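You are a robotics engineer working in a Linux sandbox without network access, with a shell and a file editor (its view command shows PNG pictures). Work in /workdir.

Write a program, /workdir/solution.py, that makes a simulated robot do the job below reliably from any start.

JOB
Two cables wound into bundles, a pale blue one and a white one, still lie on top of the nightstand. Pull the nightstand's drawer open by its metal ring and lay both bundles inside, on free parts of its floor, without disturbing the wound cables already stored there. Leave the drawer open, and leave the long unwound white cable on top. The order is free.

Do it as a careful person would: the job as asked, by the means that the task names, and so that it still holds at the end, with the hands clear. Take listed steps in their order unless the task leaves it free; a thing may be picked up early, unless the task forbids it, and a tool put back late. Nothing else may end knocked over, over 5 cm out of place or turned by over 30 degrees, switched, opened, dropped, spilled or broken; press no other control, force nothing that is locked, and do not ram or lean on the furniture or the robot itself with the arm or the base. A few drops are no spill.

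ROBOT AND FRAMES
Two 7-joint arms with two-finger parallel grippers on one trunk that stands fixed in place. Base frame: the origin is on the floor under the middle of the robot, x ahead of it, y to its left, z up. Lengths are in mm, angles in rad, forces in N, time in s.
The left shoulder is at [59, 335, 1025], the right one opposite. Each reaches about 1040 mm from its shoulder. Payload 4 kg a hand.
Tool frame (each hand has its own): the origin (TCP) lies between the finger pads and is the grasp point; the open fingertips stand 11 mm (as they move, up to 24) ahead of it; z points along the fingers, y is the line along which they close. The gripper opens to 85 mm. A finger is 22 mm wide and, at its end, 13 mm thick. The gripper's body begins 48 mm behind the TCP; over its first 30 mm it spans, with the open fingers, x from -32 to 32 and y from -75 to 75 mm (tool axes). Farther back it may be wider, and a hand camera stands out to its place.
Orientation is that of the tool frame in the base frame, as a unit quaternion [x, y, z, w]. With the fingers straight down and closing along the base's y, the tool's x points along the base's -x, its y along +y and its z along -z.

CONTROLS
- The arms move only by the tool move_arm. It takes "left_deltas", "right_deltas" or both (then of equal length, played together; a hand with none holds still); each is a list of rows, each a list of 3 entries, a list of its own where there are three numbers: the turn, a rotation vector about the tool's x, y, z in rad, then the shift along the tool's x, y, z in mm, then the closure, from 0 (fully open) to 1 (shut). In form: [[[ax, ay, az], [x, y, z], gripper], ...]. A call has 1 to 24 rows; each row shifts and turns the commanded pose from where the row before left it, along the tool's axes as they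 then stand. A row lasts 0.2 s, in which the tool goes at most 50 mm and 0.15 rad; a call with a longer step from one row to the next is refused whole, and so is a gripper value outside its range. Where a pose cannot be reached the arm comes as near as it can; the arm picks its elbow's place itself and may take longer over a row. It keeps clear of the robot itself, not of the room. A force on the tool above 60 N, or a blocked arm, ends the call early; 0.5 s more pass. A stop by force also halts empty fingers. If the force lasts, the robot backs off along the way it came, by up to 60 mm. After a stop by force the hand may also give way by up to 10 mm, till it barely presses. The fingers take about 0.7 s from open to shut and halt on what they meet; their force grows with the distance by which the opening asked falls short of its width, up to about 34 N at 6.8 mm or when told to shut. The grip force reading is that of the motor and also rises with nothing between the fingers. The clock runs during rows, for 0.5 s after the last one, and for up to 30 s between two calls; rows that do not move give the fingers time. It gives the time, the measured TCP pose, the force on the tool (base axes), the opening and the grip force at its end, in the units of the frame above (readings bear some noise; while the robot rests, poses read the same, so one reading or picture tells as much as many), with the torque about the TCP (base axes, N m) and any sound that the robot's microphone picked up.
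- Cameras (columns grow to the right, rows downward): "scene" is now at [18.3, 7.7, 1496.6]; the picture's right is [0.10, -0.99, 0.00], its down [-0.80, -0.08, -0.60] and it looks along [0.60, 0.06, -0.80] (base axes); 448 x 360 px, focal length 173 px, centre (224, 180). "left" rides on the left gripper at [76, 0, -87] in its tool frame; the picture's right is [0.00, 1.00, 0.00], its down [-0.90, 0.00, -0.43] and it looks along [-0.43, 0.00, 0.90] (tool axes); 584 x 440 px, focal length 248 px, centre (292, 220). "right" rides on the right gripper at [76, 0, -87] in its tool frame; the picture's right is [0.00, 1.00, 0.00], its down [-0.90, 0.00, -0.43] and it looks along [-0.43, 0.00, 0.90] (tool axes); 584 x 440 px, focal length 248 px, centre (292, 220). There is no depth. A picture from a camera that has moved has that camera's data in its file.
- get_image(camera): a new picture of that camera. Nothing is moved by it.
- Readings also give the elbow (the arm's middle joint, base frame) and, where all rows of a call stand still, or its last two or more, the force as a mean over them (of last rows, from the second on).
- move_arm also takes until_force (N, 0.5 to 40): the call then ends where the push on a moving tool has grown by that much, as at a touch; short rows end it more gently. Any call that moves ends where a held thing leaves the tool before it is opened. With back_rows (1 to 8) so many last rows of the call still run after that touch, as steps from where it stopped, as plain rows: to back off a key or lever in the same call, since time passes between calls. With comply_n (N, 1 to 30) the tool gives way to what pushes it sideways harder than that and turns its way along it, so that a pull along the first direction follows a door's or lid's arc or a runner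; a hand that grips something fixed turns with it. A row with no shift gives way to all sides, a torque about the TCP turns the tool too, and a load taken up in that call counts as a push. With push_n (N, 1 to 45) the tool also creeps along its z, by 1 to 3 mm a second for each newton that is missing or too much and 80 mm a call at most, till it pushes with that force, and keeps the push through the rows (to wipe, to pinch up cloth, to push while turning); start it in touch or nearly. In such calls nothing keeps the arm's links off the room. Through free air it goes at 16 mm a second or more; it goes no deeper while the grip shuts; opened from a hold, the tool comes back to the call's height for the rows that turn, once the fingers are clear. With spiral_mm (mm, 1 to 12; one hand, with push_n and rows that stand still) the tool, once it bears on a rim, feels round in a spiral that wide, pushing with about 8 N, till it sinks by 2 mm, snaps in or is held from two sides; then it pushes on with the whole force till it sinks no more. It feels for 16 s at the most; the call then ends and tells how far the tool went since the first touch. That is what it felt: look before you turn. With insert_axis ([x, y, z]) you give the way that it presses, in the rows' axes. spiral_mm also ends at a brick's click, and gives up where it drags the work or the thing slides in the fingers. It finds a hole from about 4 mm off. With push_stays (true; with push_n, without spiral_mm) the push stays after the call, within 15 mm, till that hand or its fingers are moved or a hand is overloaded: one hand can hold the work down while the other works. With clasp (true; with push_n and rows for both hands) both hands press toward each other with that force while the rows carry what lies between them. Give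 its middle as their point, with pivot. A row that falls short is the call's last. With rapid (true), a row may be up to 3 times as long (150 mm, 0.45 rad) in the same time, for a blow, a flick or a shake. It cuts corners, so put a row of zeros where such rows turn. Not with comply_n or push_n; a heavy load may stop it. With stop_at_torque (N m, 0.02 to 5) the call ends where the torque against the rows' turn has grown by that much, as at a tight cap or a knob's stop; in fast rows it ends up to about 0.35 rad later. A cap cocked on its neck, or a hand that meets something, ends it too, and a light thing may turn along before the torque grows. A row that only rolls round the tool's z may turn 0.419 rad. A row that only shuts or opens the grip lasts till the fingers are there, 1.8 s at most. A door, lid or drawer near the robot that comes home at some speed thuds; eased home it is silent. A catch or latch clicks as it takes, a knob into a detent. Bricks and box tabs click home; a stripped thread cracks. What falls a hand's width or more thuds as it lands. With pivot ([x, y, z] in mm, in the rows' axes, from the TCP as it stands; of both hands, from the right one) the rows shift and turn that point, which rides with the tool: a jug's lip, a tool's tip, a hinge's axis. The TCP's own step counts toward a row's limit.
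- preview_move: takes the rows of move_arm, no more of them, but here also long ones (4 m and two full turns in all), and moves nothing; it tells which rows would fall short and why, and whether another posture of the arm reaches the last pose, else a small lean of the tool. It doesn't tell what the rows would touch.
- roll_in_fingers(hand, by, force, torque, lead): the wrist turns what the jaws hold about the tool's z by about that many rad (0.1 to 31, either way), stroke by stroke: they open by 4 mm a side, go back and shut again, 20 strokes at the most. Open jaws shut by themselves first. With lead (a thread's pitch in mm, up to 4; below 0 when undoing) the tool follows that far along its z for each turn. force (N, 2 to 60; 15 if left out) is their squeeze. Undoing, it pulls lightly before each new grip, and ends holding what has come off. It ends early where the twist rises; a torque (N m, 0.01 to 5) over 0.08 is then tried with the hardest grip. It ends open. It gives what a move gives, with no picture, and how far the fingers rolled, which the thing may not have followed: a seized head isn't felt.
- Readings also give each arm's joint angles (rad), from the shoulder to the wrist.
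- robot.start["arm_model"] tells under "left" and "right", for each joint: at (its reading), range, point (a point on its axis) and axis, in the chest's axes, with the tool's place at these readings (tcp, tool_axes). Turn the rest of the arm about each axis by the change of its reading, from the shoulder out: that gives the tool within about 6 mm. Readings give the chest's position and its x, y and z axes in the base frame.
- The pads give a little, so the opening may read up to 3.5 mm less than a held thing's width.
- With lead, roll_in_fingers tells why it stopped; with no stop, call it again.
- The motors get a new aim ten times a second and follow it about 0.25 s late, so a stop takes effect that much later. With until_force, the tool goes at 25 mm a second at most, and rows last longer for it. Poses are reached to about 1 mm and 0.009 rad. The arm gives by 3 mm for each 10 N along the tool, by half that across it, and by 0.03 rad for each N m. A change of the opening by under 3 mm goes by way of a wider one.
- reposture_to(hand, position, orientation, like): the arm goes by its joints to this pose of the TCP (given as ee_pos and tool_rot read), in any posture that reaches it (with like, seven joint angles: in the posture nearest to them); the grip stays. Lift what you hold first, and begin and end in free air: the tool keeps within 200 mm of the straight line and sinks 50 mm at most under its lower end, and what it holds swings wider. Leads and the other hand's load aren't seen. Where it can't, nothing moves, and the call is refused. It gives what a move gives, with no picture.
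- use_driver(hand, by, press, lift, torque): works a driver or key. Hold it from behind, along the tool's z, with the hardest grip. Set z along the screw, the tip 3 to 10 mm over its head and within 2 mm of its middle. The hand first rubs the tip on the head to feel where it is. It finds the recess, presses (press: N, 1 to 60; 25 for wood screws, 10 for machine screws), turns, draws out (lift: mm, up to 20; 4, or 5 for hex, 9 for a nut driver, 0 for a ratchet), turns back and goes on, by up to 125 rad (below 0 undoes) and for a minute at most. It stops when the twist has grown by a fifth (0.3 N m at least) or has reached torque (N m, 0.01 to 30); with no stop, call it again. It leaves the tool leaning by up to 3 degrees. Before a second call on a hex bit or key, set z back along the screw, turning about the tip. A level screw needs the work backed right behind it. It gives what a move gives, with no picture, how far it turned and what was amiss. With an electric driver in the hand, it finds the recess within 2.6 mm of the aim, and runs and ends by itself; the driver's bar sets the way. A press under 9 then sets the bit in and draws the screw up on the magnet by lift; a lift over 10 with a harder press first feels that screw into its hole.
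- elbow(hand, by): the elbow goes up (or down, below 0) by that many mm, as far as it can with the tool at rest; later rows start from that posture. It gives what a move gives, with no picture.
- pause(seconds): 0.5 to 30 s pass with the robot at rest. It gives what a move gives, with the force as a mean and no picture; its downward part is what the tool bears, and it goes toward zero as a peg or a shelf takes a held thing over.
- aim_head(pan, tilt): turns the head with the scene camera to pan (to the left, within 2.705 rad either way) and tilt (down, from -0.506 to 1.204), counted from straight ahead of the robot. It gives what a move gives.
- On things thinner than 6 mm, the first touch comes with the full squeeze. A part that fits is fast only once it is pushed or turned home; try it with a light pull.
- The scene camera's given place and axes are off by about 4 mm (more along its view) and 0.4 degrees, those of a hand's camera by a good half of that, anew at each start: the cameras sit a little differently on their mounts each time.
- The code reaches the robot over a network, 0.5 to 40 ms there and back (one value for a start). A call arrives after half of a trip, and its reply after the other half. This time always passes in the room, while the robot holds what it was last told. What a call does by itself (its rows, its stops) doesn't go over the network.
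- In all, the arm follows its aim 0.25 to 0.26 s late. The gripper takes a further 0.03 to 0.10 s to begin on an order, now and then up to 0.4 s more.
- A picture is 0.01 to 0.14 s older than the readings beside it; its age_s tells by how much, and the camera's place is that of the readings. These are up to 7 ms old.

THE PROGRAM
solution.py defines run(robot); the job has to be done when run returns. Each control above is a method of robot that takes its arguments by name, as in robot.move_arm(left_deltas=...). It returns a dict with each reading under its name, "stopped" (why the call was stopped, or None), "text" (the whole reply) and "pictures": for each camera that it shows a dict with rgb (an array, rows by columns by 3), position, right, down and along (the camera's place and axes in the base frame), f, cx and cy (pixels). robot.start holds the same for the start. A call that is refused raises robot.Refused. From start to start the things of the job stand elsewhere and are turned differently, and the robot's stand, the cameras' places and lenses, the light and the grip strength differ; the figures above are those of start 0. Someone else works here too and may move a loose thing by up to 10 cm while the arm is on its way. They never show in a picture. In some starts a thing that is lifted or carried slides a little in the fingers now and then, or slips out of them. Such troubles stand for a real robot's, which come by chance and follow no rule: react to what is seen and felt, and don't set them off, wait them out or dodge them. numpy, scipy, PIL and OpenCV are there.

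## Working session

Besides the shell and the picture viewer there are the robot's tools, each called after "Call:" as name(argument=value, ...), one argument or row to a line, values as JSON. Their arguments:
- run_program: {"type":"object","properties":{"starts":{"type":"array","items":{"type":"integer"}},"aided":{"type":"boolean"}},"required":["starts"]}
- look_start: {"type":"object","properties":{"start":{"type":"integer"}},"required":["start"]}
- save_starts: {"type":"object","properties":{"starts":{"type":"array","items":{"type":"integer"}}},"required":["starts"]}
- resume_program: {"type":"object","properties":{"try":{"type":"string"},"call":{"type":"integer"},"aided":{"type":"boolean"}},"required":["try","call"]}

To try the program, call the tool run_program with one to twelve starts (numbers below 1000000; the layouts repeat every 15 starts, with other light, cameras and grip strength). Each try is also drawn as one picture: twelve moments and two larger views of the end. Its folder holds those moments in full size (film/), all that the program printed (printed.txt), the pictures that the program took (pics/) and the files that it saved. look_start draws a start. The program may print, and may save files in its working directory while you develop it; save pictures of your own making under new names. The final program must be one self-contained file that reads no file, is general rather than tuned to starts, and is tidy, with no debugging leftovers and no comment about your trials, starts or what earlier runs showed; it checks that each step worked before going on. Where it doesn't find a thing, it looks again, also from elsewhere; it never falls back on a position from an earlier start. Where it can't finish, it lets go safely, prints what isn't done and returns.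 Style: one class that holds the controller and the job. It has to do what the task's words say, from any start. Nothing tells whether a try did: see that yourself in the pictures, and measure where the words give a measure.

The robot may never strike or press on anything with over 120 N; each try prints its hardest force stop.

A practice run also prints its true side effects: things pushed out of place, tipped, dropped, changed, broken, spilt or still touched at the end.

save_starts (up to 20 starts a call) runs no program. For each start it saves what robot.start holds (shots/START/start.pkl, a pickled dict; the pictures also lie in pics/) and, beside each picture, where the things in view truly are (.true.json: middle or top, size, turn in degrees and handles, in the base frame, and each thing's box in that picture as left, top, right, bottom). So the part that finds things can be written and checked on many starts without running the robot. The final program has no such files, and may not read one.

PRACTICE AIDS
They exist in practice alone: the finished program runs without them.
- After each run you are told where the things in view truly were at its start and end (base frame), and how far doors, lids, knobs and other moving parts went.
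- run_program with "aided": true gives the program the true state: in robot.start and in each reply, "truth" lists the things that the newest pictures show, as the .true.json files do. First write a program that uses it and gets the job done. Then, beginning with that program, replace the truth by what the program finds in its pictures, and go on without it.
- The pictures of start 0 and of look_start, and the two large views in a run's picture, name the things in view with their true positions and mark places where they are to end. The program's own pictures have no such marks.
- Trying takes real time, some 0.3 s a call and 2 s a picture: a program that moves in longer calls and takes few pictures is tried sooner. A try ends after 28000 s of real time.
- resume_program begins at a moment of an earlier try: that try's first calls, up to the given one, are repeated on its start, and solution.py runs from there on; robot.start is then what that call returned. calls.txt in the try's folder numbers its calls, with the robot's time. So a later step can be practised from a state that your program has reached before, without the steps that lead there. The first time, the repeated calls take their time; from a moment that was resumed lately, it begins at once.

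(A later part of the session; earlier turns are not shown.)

```bash
cd /workdir && ls && wc -l job.py job_v2.py && cat job.py
```

```text
an2.py
an3.py
an_grasp.py
base.py
brief.py
dev.sh
edit1.py
exp_grasp.py
exp_plan.py
job.py
job_v1.py
job_v2.py
main.py
pics
runs
shim.py
shots
solution.py
start0
t_pinch.py
t_rough.py
tools.py
v
  847 job.py
  831 job_v2.py
 1678 total
"""Pull the nightstand's drawer open by its ring and lay the two cable bundles from the top inside.

Lengths are in mm and angles in rad. Once the nightstand is found, all places are given in its
frame: the origin is on the floor under the middle of its front, x points into it, y to the left
and z up. A pose is a pair of the TCP's place and a matrix whose columns are the tool's axes.
"""
from functools import lru_cache
from itertools import product
from types import SimpleNamespace

import cv2
import numpy as np
from scipy import ndimage
from scipy.spatial import cKDTree
from scipy.spatial.transform import Rotation

HANDS = ("left", "right")
X, Y, Z = np.eye(3)
DEGREE = np.pi / 180

# The furniture's dimensions.
TOP_Z, TOP_HALF_WIDTH, TOP_DEPTH = 520, 277, 425
RIM_Z, FLOOR_Z, FLOOR_HALF_WIDTH, PANEL = 500, 390, 235, 20
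RING_Z, RING_STANDOFF, RING_HALF_WIDTH, RING_HALF_HEIGHT = 435, 12, 21, 16
BED_Z, PILLOW_Z, PILLOW_Y = 565, 900, 400
BUNDLE_MID_Z = 13

# The hand's dimensions.
FULL_OPENING, PAD_HALF_WIDTH, FINGER_THICKNESS = 85, 11, 13
CAMERA_IN_TOOL = np.array([76.0, 0.0, -87.0])
WRIST_BEHIND_TCP, WRIST_REACH = 310, 724

# The job's settings.
PULL, OPEN_ENOUGH, RING_GAP = 285, 255, 64
BUNDLES, TRIES = 2, 12
HOVER, CARRY_LIFT, SAFE_Z = 95, 40, 750
REST_POSTURE = [0.0, 0.45, 0.0, 2.2, 0.0, 0.4, 0.0]
CHART_X, CHART_Y = np.arange(-320.0, 480.0), np.arange(-360.0, 361.0)


class DrawerJob:
    """The arms' controller, the vision and the steps of the job."""

    def __init__(self, robot):
        self.robot = robot
        self.reading = robot.start
        self.origin, self.turn = np.zeros(3), np.eye(3)
        self.closure = dict.fromkeys(HANDS, 0.0)
        self.parked = set()
        self.pulled = 0.0
        self.drawer_chart = None
        self.settled = None
        self.stowed = 0
        self.notes = []

    # ------------------------------------------------------------------ geometry

    @staticmethod
    def rotation(vector):
        return Rotation.from_rotvec(vector).as_matrix()

    @staticmethod
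    def tool_axes(heading, pitch, roll=0.0):
        """Fingers down with the camera toward heading; pitch leans them that way, roll across."""
        return Rotation.from_euler("ZXY", [heading, roll + np.pi, pitch]).as_matrix()

    @staticmethod
    def tip_ahead(opening):
        """How far the fingertips stand ahead of the TCP: they close along an arc."""
        return np.sqrt(57.0 ** 2 - (opening / 2 - 4.7) ** 2) * 0.92 - 28.3

    @classmethod
    def finger_boxes(cls, opening):
        """The fingers, their links and the palm as (low corner, high corner) in the tool frame."""
        tip, half = cls.tip_ahead(opening), opening / 2
        side = [((-PAD_HALF_WIDTH, half, tip - 40), (PAD_HALF_WIDTH, half + FINGER_THICKNESS, tip)),
                ((-19, half - 4, -60), (19, half + 30, tip - 40)),
                ((-19, 40, -60), (19, 75, -36))]
        mirrored = [((a[0], -b[1], a[2]), (b[0], -a[1], b[2])) for a, b in side]
        return side + mirrored + [((-32, -75, -85), (32, 75, -50))]

    @classmethod
    @lru_cache
    def hand_points(cls, opening):
        """Points that fill the hand with its wrist and cameras, in the tool frame."""
        boxes = cls.finger_boxes(opening) + [((62, -17, -120), (102, 17, -78)),
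                                             ((40, -48, -185), (88, 48, -140))]
        points = [point for low, high in boxes for point in product(
            *(np.linspace(a, b, 2 + int((b - a) / 14)) for a, b in zip(low, high)))]
        points += [(46 * np.cos(a), 46 * np.sin(a), z)
                   for a in np.arange(16) * np.pi / 8 for z in range(-350, -89, 13)]
        return np.array(points)

    def keeps_clear(self, grasp, bundle):
        """Whether the hand in this grasp stays off the furniture and the other bundles."""
        shape = self.hand_points(grasp.gap)
        points = shape @ grasp.axes.T + grasp.position
        low_parts = points[points[:, 2] < bundle.level + 30, :2]
        if len(bundle.lumps) and cKDTree(bundle.lumps).query(low_parts)[0].min() < 4:
            return False
        far = 3000
        boxes = [((0, 0, RIM_Z), (far, TOP_HALF_WIDTH, TOP_Z)),
                 ((TOP_DEPTH - 10, 0, 0), (far, far, far)),
                 ((-self.pulled, 0, 0), (PANEL - self.pulled, TOP_HALF_WIDTH, RIM_Z)),
                 ((-self.pulled, FLOOR_HALF_WIDTH, 0), (far, far, RIM_Z)),
                 ((-far, TOP_HALF_WIDTH + 30, 0), (far, far, BED_Z)),
                 ((-50, PILLOW_Y, 0), (far, far, PILLOW_Z)),
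                 ((-far, 0, 0), (far, far, FLOOR_Z))]
        points = points[(shape[:, 2] < -15) | (abs(points[:, 2] - bundle.level - 30) < 18)]
        points[:, 1] = abs(points[:, 1])
        return all(np.linalg.norm(points - np.clip(points, low, high), axis=1).min() > 7
                   for low, high in boxes)

    def from_base(self, point):
        return (np.asarray(point, float) - self.origin) @ self.turn

    def shift_frame(self, x, y, yaw):
        self.origin = self.origin + self.turn @ [x, y, 0]
        self.turn = self.turn @ self.rotation(yaw * Z)

    def shoulder(self, hand):
        """The shoulder's place in the base frame."""
        start = self.robot.start
        joint = start["arm_model"][hand]["point"][1]
        return np.array(start["chest position"]) + np.array(joint) @ np.array(start["chest axes"])

    def stretch(self, hand, position, axes):
        """The distance from shoulder to wrist with the tool at this place (or these places)."""
        wrist = position - WRIST_BEHIND_TCP * axes[:, 2]
        return np.linalg.norm(wrist - self.from_base(self.shoulder(hand)), axis=-1)

    def hands_by_distance(self, point):
        return sorted(HANDS, key=lambda h: np.linalg.norm(self.from_base(self.shoulder(h)) - point))

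    # ------------------------------------------------------------------ arm control

    def pose(self, hand):
        axes = Rotation.from_quat(self.reading[hand + "_tool_rot"]).as_matrix()
        return self.from_base(self.reading[hand + "_ee_pos"]), self.turn.T @ axes

    def opening(self, hand):
        return self.reading[hand + "_opening"]

    def rows(self, hand, path, step, turn):
        """The rows that take the tool through these poses, none longer than step and turn."""
        rows = []
        position, axes = self.pose(hand)
        for goal, goal_axes in path:
            spin = Rotation.from_matrix(axes.T @ goal_axes).as_rotvec()
            shift = goal - position
            count = 1 + int(max(np.linalg.norm(shift) / step, np.linalg.norm(spin) / turn))
            for k in range(count):
                local = shift @ axes @ self.rotation(spin * k / count)
                rows.append([(spin / count).tolist(), (local / count).tolist(), self.closure[hand]])
            position, axes = goal, goal_axes
        return rows

    def feasible(self, hand, path):
        rows = self.rows(hand, path, np.inf, np.inf)
        try:
            reply = self.robot.preview_move(**{hand + "_deltas": rows})
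        except self.robot.Refused:
            return False
        return "fall short" not in reply["text"]

    def follow(self, hand, path, step=45, turn=0.14, **options):
        """Move through the poses and tell whether the tool arrived unhindered."""
        self.parked.discard(hand)
        rows = self.rows(hand, path, step, turn)
        for first in range(0, len(rows), 24):
            self.reading = self.robot.move_arm(**{hand + "_deltas": rows[first:first + 24]}, **options)
            if self.reading["stopped"]:
                return False
        return np.linalg.norm(self.pose(hand)[0] - path[-1][0]) < 12

    def nudge(self, hand, shift, **options):
        position, axes = self.pose(hand)
        return self.follow(hand, [(position + shift, axes)], **options)

    def feel(self, hand, goal, force):
        """Go slowly toward the goal and tell whether the tool touched something on the way."""
        self.follow(hand, [goal], step=3.5, until_force=force)
        return "force" in (self.reading["stopped"] or "")

    def grip(self, hand, opening):
        """Set the fingers to this opening; 0 squeezes what is between them."""
        self.closure[hand] = float(np.clip(1 - opening / FULL_OPENING, 0, 1))
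        still = [[0, 0, 0], [0, 0, 0], self.closure[hand]]
        self.reading = self.robot.move_arm(**{hand + "_deltas": [still]})

    def route(self, hand, goal, then=()):
        """A way to the goal, rolling either way round, from which the arm can go on as given."""
        position, axes = self.pose(hand)
        swing = Rotation.align_vectors([goal[1][:, 2]], [axes[:, 2]])[0].as_rotvec()
        twist = Rotation.from_matrix((self.rotation(swing) @ axes).T @ goal[1]).as_rotvec()[2]
        for roll in (twist, twist - np.copysign(2 * np.pi, twist)):
            parts = np.linspace(0, 1, 3 + int(abs(roll)))[1:]
            path = [(position + (goal[0] - position) * part,
                     self.rotation(swing * part) @ axes @ self.rotation(roll * part * Z))
                    for part in parts]
            if self.feasible(hand, path + list(then)):
                return path
        return None

    def travel(self, hand, goal, then=()):
        """Bring the empty hand to the goal with the other one out of the way."""
        for other in HANDS:
            if other != hand:
                self.park(other)
        path = self.route(hand, goal, then)
        if path is None and hand not in self.parked:
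            self.park(hand)
            path = self.route(hand, goal, then)
        return path is not None and self.follow(hand, path)

    def rise(self, hand, height):
        lack = height - self.pose(hand)[0][2]
        if lack > 5:
            self.nudge(hand, lack * Z)

    def park(self, hand):
        """Bring the empty hand to rest high in front of its shoulder, its joints in mid-range."""
        if hand in self.parked:
            return
        self.rise(hand, SAFE_Z)
        shoulder = self.shoulder(hand)
        place = shoulder + 380 * X + 20 * np.sign(shoulder[1]) * Y - 190 * Z
        axes = self.tool_axes(0, 10 * DEGREE)
        try:
            self.reading = self.robot.reposture_to(
                hand=hand, position=place.tolist(), like=REST_POSTURE,
                orientation=Rotation.from_matrix(axes).as_quat().tolist())
        except self.robot.Refused:
            place = self.from_base(place)
            self.follow(hand, self.route(hand, (place, self.turn.T @ axes))
                        or [(place, self.pose(hand)[1])])
        self.parked.add(hand)

    # ------------------------------------------------------------------ vision

    def project(self, view, points):
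        """The column and row at which the view shows these points."""
        rays = np.asarray(points, float) @ self.turn.T + self.origin - view.position
        depth = np.maximum(rays @ view.along, 1.0)
        return np.stack([view.cx - 0.5 + view.f * (rays @ view.right) / depth,
                         view.cy - 0.5 + view.f * (rays @ view.down) / depth], axis=-1)

    def sample(self, view, image, points):
        """The image's values at these points, and 0 where they are out of the picture."""
        pixels = np.moveaxis(self.project(view, points)[..., ::-1], -1, 0)
        return ndimage.map_coordinates(image.astype(np.float32), pixels, order=1)

    def outline(self, view, corners):
        """The pixels that the convex body with these corners covers."""
        mask = np.zeros(view.rgb.shape[:2], np.uint8)
        pixels = np.clip(self.project(view, corners), -20000, 20000).round().astype(np.int32)
        return cv2.fillConvexPoly(mask, cv2.convexHull(pixels), 1) > 0

    def analyse(self, picture, hand=None):
        """Add to a picture where it shows red wood, where pale things, and where it is unblocked."""
        view = SimpleNamespace(**picture)
        red, green, _ = cv2.split(cv2.GaussianBlur(view.rgb.astype(np.float32), (0, 0), 0.6))
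        redness = (red - green) / (red + green + 4)
        redness -= np.median(redness[redness < 0.12])
        view.wood = np.clip((redness - 0.07) / 0.12, 0, 1)
        view.pale = np.clip((0.19 - redness) / 0.12, 0, 1)
        blocked = np.zeros(redness.shape, bool)
        if hand:
            position, axes = self.pose(hand)
            for box in self.finger_boxes(min(self.opening(hand), FULL_OPENING)):
                blocked |= self.outline(view, np.array(list(product(*zip(*box)))) @ axes.T + position)
        view.clear = ~ndimage.binary_dilation(blocked, iterations=7)
        return view

    def snap(self, camera):
        picture = self.robot.get_image(camera=camera)["pictures"][camera]
        return self.analyse(picture, camera if camera in HANDS else None)

    def views(self, eyes, pitch):
        """Yield hand-camera pictures from those of these places that a hand can get to."""
        axes = self.tool_axes(0, pitch)
        for eye in eyes:
            hands = sorted(self.hands_by_distance(eye), key=lambda h: h in self.parked)
            for hand in hands:
                self.closure[hand] = 0.0
                if self.travel(hand, (np.array(eye) - axes @ CAMERA_IN_TOOL, axes)):
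                    yield self.snap(hand)
                    break

    def fit(self, view, inside, outside, spans, steps):
        """The shift (x, y, yaw) that best puts the inside points on wood and the others off it."""
        shifts = np.array(list(product(*(np.arange(-a, a + b / 2, b) for a, b in zip(spans, steps)))))
        evidence = (view.wood - 0.5) * view.clear
        scores = np.zeros(len(shifts))
        for yaw in np.unique(shifts[:, 2]):
            chosen = shifts[:, 2] == yaw
            for points, sign in ((inside, 1), (outside, -1)):
                moved = np.array(points) @ self.rotation(yaw * Z).T + (shifts[chosen] * (1, 1, 0))[:, None]
                scores[chosen] += sign * self.sample(view, evidence, moved).mean(axis=1)
        return shifts[scores.argmax()], scores.max()

    def chart(self, view, level):
        """Seen from above, the cables on the top or on the drawer's floor, and what is in view."""
        x, y = np.meshgrid(CHART_X, CHART_Y, indexing="ij")
        grid = np.dstack([x, y, np.full(x.shape, level + BUNDLE_MID_Z)])
        usable = view.clear
        if level == TOP_Z:
            bounds = (x > -12) & (x < TOP_DEPTH + 15) & (abs(y) < TOP_HALF_WIDTH + 5)
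        else:
            front = PANEL - self.pulled
            bounds = (x > front) & (x < 70) & (abs(y) < FLOOR_HALF_WIDTH)
            mouth = product((front + 4, -4), (-FLOOR_HALF_WIDTH, FLOOR_HALF_WIDTH), (RIM_Z, TOP_Z))
            mouth = np.array(list(mouth))
            usable = usable & self.outline(view, mouth[::2]) & self.outline(view, mouth[1::2] * (1, 2, 1))
< truncated lines 342-592 >
... first
            contacts = band & (low < first + 2), band & (high > last - 2)
            shallow = max(edge[contact].min() for contact in contacts)
            skew = abs(stations[contacts[0], None] - stations[contacts[1]]).min()
            bulk = np.mean((high - low)[near] ** 3) ** (1 / 3)
            needed = 2 * max(high[near].max() - middle, middle - low[near].min())
            gap = min(round(needed) + 14, FULL_OPENING)
            outside = abs(section.others - (offset, middle)) - (17, gap / 2 + FINGER_THICKNESS)
            room = outside.max(axis=1).min(initial=20)
            if needed < FULL_OPENING - 8:
                lag = (BUNDLE_MID_Z - PAD_HALF_WIDTH * np.sin(pitch)) * slope
                options.append(SimpleNamespace(
                    cost=(bulk / 3 + width / 10 + abs(offset) / 20 + skew / 8 + shallow / 3
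                          + np.clip(6 - room, 0, 20) / 3),
                    centre=section.origin + section.frame @ (offset - lag, middle),
                    width=width, gap=gap, tip_height=1.5 if room > 0 else 5.5))
        return min(options, key=lambda option: option.cost, default=None)

    def seat(self, pinch, axes, level):
        """The TCP's place with the fingertips just off the surface, and the pads' bite there."""
        tilt_x, tilt_y, steepness = abs(axes[2])
        lowest = max(self.tip_ahead(w) * steepness + PAD_HALF_WIDTH * tilt_x + (w / 2 + 7) * tilt_y
                     for w in (pinch.gap, pinch.width))
        back = (lowest + pinch.tip_height - BUNDLE_MID_Z) / steepness
        position = np.append(pinch.centre, level + BUNDLE_MID_Z) - back * axes[:, 2]
        return position, self.tip_ahead(pinch.width) - back + 6 * tilt_x - pinch.width / 2 * tilt_y

    def grasps(self, bundle, current):
        """The grasps within reach, best first; those like the current one are preferred."""
        shoulders = {hand: self.from_base(self.shoulder(hand)) for hand in HANDS}
        sections = {heading: self.section(bundle, heading) for heading in np.arange(36) * 10 * DEGREE}
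        found = []
        for heading, pitch in product(sections, np.arange(0, 61, 6) * DEGREE):
            pinch = self.pinch(sections[heading], pitch)
            for roll in np.arange(-16, 17, 4) * DEGREE if pinch else ():
                axes = self.tool_axes(heading, pitch, roll)
                position, bite = self.seat(pinch, axes, bundle.level)
                for hand, shoulder in shoulders.items():
                    stretch = np.linalg.norm(position - WRIST_BEHIND_TCP * axes[:, 2] - shoulder)
                    if stretch > WRIST_REACH or bite < 1:
                        continue
                    bearing = np.arctan2(*(position - shoulder)[1::-1])
                    cost = (pinch.cost + 2 * pitch + 4 * pitch ** 2 + 4 * abs(roll) + max(0, 9 - bite) / 3
                            + max(0, stretch - WRIST_REACH + 20) / 25
                            + 0.4 * (1 - np.cos(heading - bearing)))
                    if current:
                        cost += 2 * (hand != current.hand) + 1.5 * np.linalg.norm(axes - current.axes)
                    found.append(SimpleNamespace(hand=hand, position=position, axes=axes, cost=cost,
                                                 gap=pinch.gap, width=pinch.width, heading=heading))
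        return sorted(found, key=lambda grasp: grasp.cost)

    def spots(self, bundle, grasp):
        """Poses that lay the bundle, level as it was, on free floor: the best one for each turn."""
        chart = self.drawer_chart
        cables = chart.cables
        if bundle.level == FLOOR_Z:
            cables = cables & (self.distance_to(bundle.shape) > 8)
        room = self.distance_to(cables | ~(chart.seen & chart.bounds))
        from_cables = self.distance_to(cables)
        lanes = np.minimum.accumulate(from_cables[::-1])[::-1]
        height = grasp.position[2] - bundle.level + FLOOR_Z
        hand = self.hand_points(grasp.gap) @ grasp.axes.T + height * Z
        footprint = np.vstack([bundle.points[::25] - grasp.position[:2],
                               hand[hand[:, 2] < FLOOR_Z + 35, :2]])
        places = np.array(list(product(np.arange(PANEL - self.pulled, 0, 6),
                                       np.arange(-FLOOR_HALF_WIDTH, FLOOR_HALF_WIDTH, 6), [height])))
        found = []
        for yaw in np.arange(-9, 10) * 15 * DEGREE:
            turn = self.rotation(yaw * Z)
            axes, parts = turn @ grasp.axes, hand @ turn.T
            sunk = parts[parts[:, 2] < RIM_Z + 12]
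            walls = np.min([places[:, 0] + sunk[:, 0].min() + self.pulled - PANEL,
                            -places[:, 0] - parts[parts[:, 2] < TOP_Z + 12, 0].max(),
                            FLOOR_HALF_WIDTH - places[:, 1] - sunk[:, 1].max(),
                            FLOOR_HALF_WIDTH + places[:, 1] + sunk[:, 1].min()], axis=0)
            usable = (walls > 10) & (self.stretch(grasp.hand, places, axes) < WRIST_REACH - 5)
            covered = places[usable, None, :2] + footprint @ turn[:2, :2].T
            cells = self.cells(covered)
            margin = np.minimum(room[cells].min(axis=1), -covered[..., 0].max(axis=1))
            score = (np.minimum(margin, 35) + np.minimum(walls[usable], 25) - 6 * abs(yaw)
                     + 0.3 * np.minimum(lanes[self.cells(places[usable, :2])], 50)
                     + 0.1 * from_cables[cells].min(axis=1)
                     - 0.15 * places[usable, 0] * (self.stowed < BUNDLES - 1))
            if (margin > 12).any():
                best = np.where(margin > 12, score, -np.inf).argmax()
                found.append((score[best], places[usable][best], yaw))
        return [spot[1:] for spot in sorted(found, key=lambda spot: -spot[0])]

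    def carry_paths(self, grasp, place, yaw):
        """Ways from the grasp up, across and down to the place; first one that passes over no cable."""
        height = max(grasp.position[2], place[2]) + CARRY_LIFT
        start, end = np.append(grasp.position[:2], height), np.append(place[:2], height)
        axes = self.rotation(yaw * Z) @ grasp.axes
        ways = [[(2 * start + end) / 3, (start + 2 * end) / 3, end]]
        if grasp.position[2] > TOP_Z:
            from_cables = self.distance_to(self.drawer_chart.cables)
            for lane in end[1] + np.array([0, 25, -25, 50, -50, 75, -75, 100, -100]):
                edge, turning = np.array([30, lane, height]), np.array([end[0], lane, height])
                crossed = np.vstack([np.linspace(edge, turning, 20), np.linspace(turning, end, 10)])
                if abs(lane) < FLOOR_HALF_WIDTH - 60 and from_cables[self.cells(crossed[:, :2])].min() > 35:
                    ways.insert(0, [edge, turning, end])
                    break
        else:
            start[2] = end[2] = TOP_Z + CARRY_LIFT + place[2] - FLOOR_Z
            ways = [[(2 * start + end) / 3, (start + 2 * end) / 3, end]]
        for way in ways:
            turns = [self.rotation(yaw * part * Z) @ grasp.axes for part in (0, 0.6, 1)]
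            yield [(start, grasp.axes), *zip(way, turns), (place, axes)]

    def plans(self, bundle, current):
        """Yield grasps that keep clear of everything, each with a way into the drawer."""
        tried = []
        for grasp in self.grasps(bundle, current):
            if any(grasp.hand == other.hand and np.linalg.norm(grasp.axes - other.axes) < 0.2
                   for other in tried) or not self.keeps_clear(grasp, bundle):
                continue
            tried.append(grasp)
            for place, yaw in self.spots(bundle, grasp)[:2]:
                for carry in self.carry_paths(grasp, place, yaw):
                    yield grasp, carry
            if len(tried) > 20:
                return

    # ------------------------------------------------------------------ moving a bundle

    def survey_top(self):
        """The bundles on the top; if none shows while some are missing, look from elsewhere."""
        for view in self.views([(70, 0, 920), (130, 110, 880), (130, -110, 880)], 20 * DEGREE):
            found = self.bundles(self.chart(view, TOP_Z))
            if found or self.stowed >= BUNDLES:
                return found
        return []

    def hover(self, grasp, carry, level):
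        """Bring the open hand to where it sees the bundle and has only to go straight in."""
        hand, axes = grasp.hand, grasp.axes
        self.closure[hand] = 0.0
        rest = [(grasp.position, axes)] + carry
        if level == TOP_Z:
            return self.travel(hand, (grasp.position - HOVER * axes[:, 2], axes), rest)
        near = (grasp.position - 30 * axes[:, 2], axes)
        return self.travel(hand, (near[0] + (TOP_Z - FLOOR_Z + 25) * Z, axes), [near] + rest)

    def home_in(self, bundle):
        """Hover and look until the bundle lies where the plan has it; give bundle and plan."""
        current = None
        for looks in range(6):
            for grasp, carry in self.plans(bundle, current):
                if self.hover(grasp, carry, bundle.level):
                    break
            else:
                return None
            if current and (bundle.whole or looks > 2) and grasp.hand == current.hand \
                    and np.linalg.norm(grasp.position - current.position) < 12 \
                    and np.linalg.norm(grasp.axes - current.axes) < 0.35:
                return bundle, grasp, carry
            current = grasp
            seen = self.bundles(self.chart(self.snap(grasp.hand), bundle.level))
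            distances = [np.linalg.norm(other.centre - bundle.centre) for other in seen]
            if min(distances, default=np.inf) < 125:
                bundle = seen[np.argmin(distances)]
            elif bundle.level == FLOOR_Z:
                return bundle, grasp, carry
            else:
                return None
        return None

    def still_there(self, hand, bundle):
        """Whether a new picture shows the bundle where it was charted."""
        view = self.snap(hand)
        points = np.column_stack([bundle.points, np.full(len(bundle.points), bundle.level + BUNDLE_MID_Z)])
        visible = self.sample(view, view.clear, points) > 0.9
        return visible.mean() < 0.15 or self.sample(view, view.pale, points[visible]).mean() > 0.65

    def holds_bundle(self, hand):
        return self.closure[hand] == 1 and self.opening(hand) > 8

    def pick(self, bundle, grasp):
        """Go in round the bundle, check that it is there and shut the fingers on it."""
        hand, axes = grasp.hand, grasp.axes
        self.grip(hand, grasp.gap)
        near = (grasp.position - 35 * axes[:, 2], axes)
        if bundle.level == FLOOR_Z:
            self.feel(hand, near, 6)
        else:
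            self.follow(hand, [near], step=20)
        if not self.reading["stopped"]:
            self.feel(hand, (grasp.position, axes), 4)
        if np.linalg.norm(self.pose(hand)[0] - grasp.position) < 5 and self.still_there(hand, bundle):
            self.grip(hand, 0)
        return self.holds_bundle(hand)

    def set_down(self, hand, pose):
        """Lower the held bundle to the pose, or till it bears on what is under it."""
        goal = (pose[0] - 1.5 * Z, pose[1])
        if self.feel(hand, goal, 3) and self.holds_bundle(hand) and self.pose(hand)[0][2] > goal[0][2] + 6:
            self.feel(hand, goal, 8)

    def carry(self, grasp, path):
        """Carry the bundle along the path and set it down; where the way fails, put it back."""
        hand = grasp.hand
        place, axes = path[-1]
        legs = (path[:1], path[1:-1], [(place + 35 * Z, axes)])
        if all(self.follow(hand, leg, step=20, turn=0.1) and self.holds_bundle(hand) for leg in legs):
            self.set_down(hand, path[-1])
            return self.holds_bundle(hand)
        if self.holds_bundle(hand):
            self.rise(hand, path[0][0][2])
            self.follow(hand, path[:1], step=20, turn=0.1)
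            self.set_down(hand, (grasp.position, grasp.axes))
        return False

    def let_go(self, hand, gap):
        self.grip(hand, gap)
        self.nudge(hand, -30 * self.pose(hand)[1][:, 2], step=10)
        self.rise(hand, BED_Z + 60)

    def transfer(self, bundle):
        """Move the bundle to free floor. Give what then lies in the drawer but not as it should."""
        plan = self.home_in(bundle)
        if plan is None:
            return bundle if bundle.level == FLOOR_Z else None
        bundle, grasp, path = plan
        picked = self.pick(bundle, grasp)
        laid = picked and self.carry(grasp, path)
        left_at = self.pose(grasp.hand)[0][:2]
        self.let_go(grasp.hand, grasp.gap)
        if not picked and bundle.level == TOP_Z:
            return None
        self.survey_drawer()
        fresh = min(self.bundles(self.drawer_chart), default=None,
                    key=lambda other: np.linalg.norm(other.centre - left_at))
        if fresh and laid and fresh.alone:
            self.settle()
            print("A bundle is laid in the drawer.")
            return None
        return fresh

    def settle(self):
        self.settled = self.drawer_chart.cables
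        self.stowed += 1

    def stow_bundles(self):
        self.settled = self.drawer_chart.cables
        for attempt in range(TRIES):
            left_over = sorted(self.survey_top(), key=lambda bundle: -bundle.centre[1])
            if not left_over or self.stowed >= BUNDLES:
                break
            astray = self.transfer(left_over[(attempt - self.stowed) // 2 % len(left_over)])
            for _ in range(3):
                astray = astray and self.transfer(astray)
            if astray:
                self.settle()
                self.notes.append("a bundle came to lie in the drawer where it could not be laid anew")
        if self.stowed < BUNDLES or left_over:
            raise RuntimeError(f"{self.stowed} of {BUNDLES} bundles are in the drawer")

    # ------------------------------------------------------------------ the job

    def clear_hands(self):
        """Set down what a hand still holds and bring both to rest."""
        for hand in HANDS:
            if self.closure[hand] == 1:
                position, axes = self.pose(hand)
                if self.holds_bundle(hand) and position[0] > -self.pulled:
                    self.set_down(hand, (np.append(position[:2], FLOOR_Z), axes))
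                self.let_go(hand, self.opening(hand) + 20)
            self.park(hand)

    def run(self):
        try:
            self.find_nightstand()
            self.open_drawer()
            self.stow_bundles()
        except (RuntimeError, self.robot.Refused) as trouble:
            self.notes.append(str(trouble))
        self.clear_hands()
        print("Not done: " + "; ".join(self.notes) + "." if self.notes
              else "Done: both bundles lie in the open drawer.")


def run(robot):
    DrawerJob(robot).run()
```

```bash
cd /workdir && sed -n 340,600p job.py
```

```text
    def bundles(self, chart):
        """The thick, compact shapes in the chart, other than those settled in the drawer."""
        holes, _ = ndimage.label(~chart.cables)
        solid = chart.cables | (np.bincount(holes.ravel()) < 450)[holes]
        thick = self.opened(solid, 8)
        if chart.level == FLOOR_Z:
            solid = self.opened(solid & (self.distance_to(self.settled) > 5), 3.5)
        pieces, _ = ndimage.label(solid)
        cores, _ = ndimage.label(self.opened(solid, 8))
        thickness = self.distance_to(~solid)
        found = []
        for label in np.flatnonzero(np.bincount(cores.ravel())[1:] > 700) + 1:
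            core = cores == label
            shape = pieces == pieces[core][0]
            if np.ptp(np.argwhere(shape), axis=0).max() > 125:
                shape &= self.distance_to(core) < 5
            points, apart = self.points_of(shape), self.distance_to(shape)
            if thickness[core].max() > 11.5 and not any((shape & b.shape).any() for b in found):
                found.append(SimpleNamespace(
                    shape=shape, points=points, centre=points.mean(axis=0), level=chart.level,
                    others=self.points_of(chart.cables & (apart > 3) & (apart < 70))[::3],
                    lumps=self.points_of(thick & (apart > 3))[::3],
                    alone=not thick[(apart > 3) & (apart < 7)].any(),
                    whole=chart.seen[apart < 3].all()))
        return found

    # ------------------------------------------------------------------ finding the nightstand

    def find_roughly(self, view):
        """Place the frame by the nightstand's outline in a picture of the head's camera."""
        across = np.linspace(25 - TOP_HALF_WIDTH, TOP_HALF_WIDTH - 25, 5)
        beside = (-TOP_HALF_WIDTH - 35, TOP_HALF_WIDTH + 35)
        inside = [*product((30, 150, 270), across, (TOP_Z,)), *product((0,), across, (90, 250, 420))]
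        outside = [*product((-30, -90), across, (0,)), *product((0,), beside, (90, 250, 420)),
                   *product((30, 150), beside, (TOP_Z,))]
        self.origin, self.turn = np.array([700.0, 0, 0]), np.eye(3)
        for spans, steps in (((480, 900, 84 * DEGREE), (30, 30, 7 * DEGREE)),
                             ((40, 40, 10 * DEGREE), (8, 8, 2 * DEGREE))):
            shift, score = self.fit(view, inside, outside, spans, steps)
            self.shift_frame(*shift)
        return score > 0.6

    def find_exactly(self, view):
        """Correct the frame by the top's edges in a picture from above."""
        def edges(insets):
            across = np.linspace(20 - TOP_HALF_WIDTH, TOP_HALF_WIDTH - 20, 20)
            sides = [side * (TOP_HALF_WIDTH - inset) for inset in insets for side in (-1, 1)]
            return [*product(insets, across, (TOP_Z,)), *product(range(20, 260, 24), sides, (TOP_Z,))]

        for insets, spans, steps in (((8, 25), (80, 80, 18 * DEGREE), (8, 8, 2 * DEGREE)),
                                     ((2, 5, 10), (10, 10, 2.5 * DEGREE), (2, 2, 0.5 * DEGREE)),
                                     ((1, 2, 4), (2, 2, 0.6 * DEGREE), (0.5, 0.5, 0.1 * DEGREE))):
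            shift, score = self.fit(view, edges(insets), edges([-i for i in insets]), spans, steps)
            self.shift_frame(*shift)
        score = self.fit(view, edges((6,)), edges((-6,)), (0, 0, 0), (1, 1, 1))[1]
        return score > 0.7 and self.from_base(view.position)[0] > 5

    def find_nightstand(self):
        for hand in HANDS:
            self.park(hand)
        found = self.find_roughly(self.analyse(self.robot.start["pictures"]["scene"]))
        for pan in (0.0, 0.6, -0.6):
            if not found:
                self.reading = self.robot.aim_head(pan=pan, tilt=0.9)
                found = self.find_roughly(self.snap("scene"))
        if found:
            for view in self.views([(70, 0, 920), (70, 0, 900), (40, 60, 880), (40, -60, 880)], 15 * DEGREE):
                if self.find_exactly(view):
                    return
        raise RuntimeError("the nightstand was not found")

    # ------------------------------------------------------------------ opening the drawer

    def find_ring(self, view):
        """The middle of the ring that hangs on the drawer's front, or None."""
        angles = np.arange(32) * np.pi / 16
        spread = np.arange(-30, 30.1, 0.5)
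        places = np.array(list(product(spread - self.pulled - RING_STANDOFF, spread, [RING_Z])))

        def greyness(growth):
            oval = np.stack([0 * angles, (RING_HALF_WIDTH + growth) * np.cos(angles),
                             (RING_HALF_HEIGHT + growth) * np.sin(angles)], axis=1)
            return self.sample(view, (1 - view.wood) * view.clear, places[:, None] + oval).mean(axis=1)

        scores = (greyness(-1) + greyness(1) - greyness(-7) - greyness(7)) / 2
        return places[scores.argmax()] if scores.max() > 0.25 else None

    def ring_pose(self, ring, axes):
        """The pose with the ring's sides just inside the fingertips."""
        return ring - axes @ (3, 0, self.tip_ahead(2 * RING_HALF_WIDTH + 5) - 7), axes

    def pull_path(self, pose, swing):
        """Poses in which the tool swings up with the ring about its hinge and draws the drawer out."""
        hinge = np.array([-self.pulled - RING_STANDOFF, 0, RING_Z + RING_HALF_HEIGHT])
        way = PULL - self.pulled
        path = []
        for out in np.linspace(0, way, 2 + int(way / 75)):
            turn = self.rotation(swing * min(1, 0.4 + (self.pulled + out) / 110) * Y)
            path.append((hinge - out * X + turn @ (pose[0] - hinge), turn @ pose[1]))
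        return path

    def reach_for_ring(self):
        """Bring a hand before the ring in a posture that lasts for the whole pull."""
        ring = np.array([-self.pulled - RING_STANDOFF, 0, RING_Z])
        for (first, last), hand in product(((55, 22), (48, 16), (35, 16), (24, 14)),
                                           self.hands_by_distance(ring - 100 * X)):
            if first < 45 and self.pulled < 60:
                break
            position, axes = self.ring_pose(ring, self.tool_axes(0, first * DEGREE))
            before = position - 80 * X
            swing = (first - last) * DEGREE
            way = [(before, axes), (position, axes)] + self.pull_path((position, axes), swing)
            if self.travel(hand, (before + 220 * Z, axes), then=way):
                self.grip(hand, RING_GAP)
                if self.follow(hand, way[:1], step=30):
                    return hand, axes, swing
                self.rise(hand, SAFE_Z)
        raise RuntimeError("no hand can reach the drawer's ring")

    def pinch_ring(self, hand, axes):
        """Find the ring, feel for the drawer's front and shut the fingers on the ring's sides."""
        for shift in (0 * X, -25 * X, 40 * Y):
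            if shift.any():
                self.nudge(hand, shift)
            ring = self.find_ring(self.snap(hand))
            if ring is not None:
                break
        else:
            return False
        position, _ = self.ring_pose(ring, axes)
        self.follow(hand, [(position - 18 * X, axes)], step=15)
        if not self.feel(hand, (position + 20 * X, axes), 3):
            return False
        front = (self.pose(hand)[0] + axes @ (PAD_HALF_WIDTH, 0, self.tip_ahead(RING_GAP)))[0]
        if self.pulled:
            self.pulled = max(0.0, -front)
            self.shift_frame(0, ring[1], 0)
        else:
            self.shift_frame(front, ring[1], 0)
        self.follow(hand, [self.ring_pose(np.array([-self.pulled - RING_STANDOFF, 0, RING_Z]), axes)])
        self.grip(hand, 0)
        return self.holds_ring(hand)

    def holds_ring(self, hand):
        return abs(self.opening(hand) - 2 * RING_HALF_WIDTH - 4) < 7

    def pull_ring(self, hand, swing):
        """Draw the drawer out slowly, giving way to the side where the runners ask for it."""
        path = self.pull_path(self.pose(hand), swing)
        for position, axes in path:
            side_force = (np.array(self.reading[hand + "_wrist_force"]) @ self.turn)[1]
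            position[1] = self.pose(hand)[0][1] + 0.12 * side_force
            self.follow(hand, [(position, axes)], step=5, turn=0.04, until_force=25)
            if self.reading["stopped"] or not self.holds_ring(hand):
                break
        self.pulled = max(self.pulled, PULL + path[-1][0][0] - self.pose(hand)[0][0])

    def measure_drawer(self, view):
        """How far the drawer is out by its front's edge in a picture from above, or None."""
        across = np.linspace(-FLOOR_HALF_WIDTH, FLOOR_HALF_WIDTH, 24)
        inside, outside = (list(product(side * np.array([1, 3, 6, 12]) - PULL / 2, across, (RIM_Z,)))
                           for side in (1, -1))
        shift, score = self.fit(view, inside, outside, (PULL / 2 + 25, 0, 0), (1, 1, 1))
        return PULL / 2 - shift[0] if score > 0.5 else None

    def survey_drawer(self):
        """Check how far the drawer is out and chart its floor."""
        middle = 20 - 0.6 * self.pulled
        for view in self.views([(middle, 0, 830), (middle + 30, 50, 850), (70, 0, 920)], 8 * DEGREE):
            out = self.measure_drawer(view)
            if out is None:
                continue
            if abs(out - self.pulled) > 12:
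                if self.settled is not None:
                    self.settled = np.roll(self.settled, round(self.pulled - out), axis=0)
                self.pulled = max(0.0, out)
            else:
                view.position = view.position + (out - self.pulled) * self.turn[:, 0]
            self.drawer_chart = self.chart(view, FLOOR_Z)
            return
        raise RuntimeError("the drawer cannot be seen")

    def open_drawer(self):
        for _ in range(4):
            hand, axes, swing = self.reach_for_ring()
            if self.pinch_ring(hand, axes):
                self.pull_ring(hand, swing)
            self.grip(hand, RING_GAP)
            self.nudge(hand, -8 * X + 25 * Z, step=10)
            self.park(hand)
            self.survey_drawer()
            if self.pulled > OPEN_ENOUGH:
                print(f"The drawer is open by {self.pulled:.0f} mm.")
                return
        raise RuntimeError("the drawer does not come out far enough")

    # ------------------------------------------------------------------ planning a transfer

    @staticmethod
    def section(bundle, heading):
        """The bundle's two flanks at each mm along the heading, and the cables around it."""
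        frame = np.array([[np.cos(heading), -np.sin(heading)], [np.sin(heading), np.cos(heading)]])
        along, across = ((bundle.points - bundle.centre) @ frame).T
        stations, index = np.unique(along.round(), return_inverse=True)
        low, high = np.full(len(stations), np.inf), np.full(len(stations), -np.inf)
        np.minimum.at(low, index, across)
        np.maximum.at(high, index, across)
        return SimpleNamespace(frame=frame, stations=stations, low=low, high=high,
                               origin=bundle.centre, others=(bundle.others - bundle.centre) @ frame)

    @staticmethod
    def pinch(section, pitch):
        """The best pinch across the section, or None: slim, off the plugs and deep where it bears."""
        stations, low, high = section.stations, section.low, section.high
        slope, half = max(np.tan(pitch), 0.01), PAD_HALF_WIDTH * np.cos(pitch)
        options = []
        for offset in range(-18, 19, 2):
            # How high the edge of a leaning pad runs above its lowest corner.
            ahead = stations - offset + half
            edge = np.where(ahead > 2 * half, np.inf, np.maximum(ahead * slope, -ahead / slope))
            band = edge < BUNDLE_MID_Z + 3
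            near = band | (abs(stations - offset + 5 * slope) < PAD_HALF_WIDTH + 5)
            if not band.any():
                continue
            first, last = low[band].min(), high[band].max()
            middle, width = (first + last) / 2, last - first
            contacts = band & (low < first + 2), band & (high > last - 2)
            shallow = max(edge[contact].min() for contact in contacts)
            skew = abs(stations[contacts[0], None] - stations[contacts[1]]).min()
            bulk = np.mean((high - low)[near] ** 3) ** (1 / 3)
            needed = 2 * max(high[near].max() - middle, middle - low[near].min())
            gap = min(round(needed) + 14, FULL_OPENING)
            outside = abs(section.others - (offset, middle)) - (17, gap / 2 + FINGER_THICKNESS)
            room = outside.max(axis=1).min(initial=20)
            if needed < FULL_OPENING - 8:
                lag = (BUNDLE_MID_Z - PAD_HALF_WIDTH * np.sin(pitch)) * slope
                options.append(SimpleNamespace(
                    cost=(bulk / 3 + width / 10 + abs(offset) / 20 + skew / 8 + shallow / 3
                          + np.clip(6 - room, 0, 20) / 3),
                    centre=section.origin + section.frame @ (offset - lag, middle),
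                    width=width, gap=gap, tip_height=1.5 if room > 0 else 5.5))
        return min(options, key=lambda option: option.cost, default=None)

    def seat(self, pinch, axes, level):
        """The TCP's place with the fingertips just off the surface, and the pads' bite there."""
        tilt_x, tilt_y, steepness = abs(axes[2])
        lowest = max(self.tip_ahead(w) * steepness + PAD_HALF_WIDTH * tilt_x + (w / 2 + 7) * tilt_y
                     for w in (pinch.gap, pinch.width))
        back = (lowest + pinch.tip_height - BUNDLE_MID_Z) / steepness
        position = np.append(pinch.centre, level + BUNDLE_MID_Z) - back * axes[:, 2]
        return position, self.tip_ahead(pinch.width) - back + 6 * tilt_x - pinch.width / 2 * tilt_y

    def grasps(self, bundle, current):
        """The grasps within reach, best first; those like the current one are preferred."""
        shoulders = {hand: self.from_base(self.shoulder(hand)) for hand in HANDS}
        sections = {heading: self.section(bundle, heading) for heading in np.arange(36) * 10 * DEGREE}
        found = []
        for heading, pitch in product(sections, np.arange(0, 61, 6) * DEGREE):
            pinch = self.pinch(sections[heading], pitch)
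            for roll in np.arange(-16, 17, 4) * DEGREE if pinch else ():
                axes = self.tool_axes(heading, pitch, roll)
```

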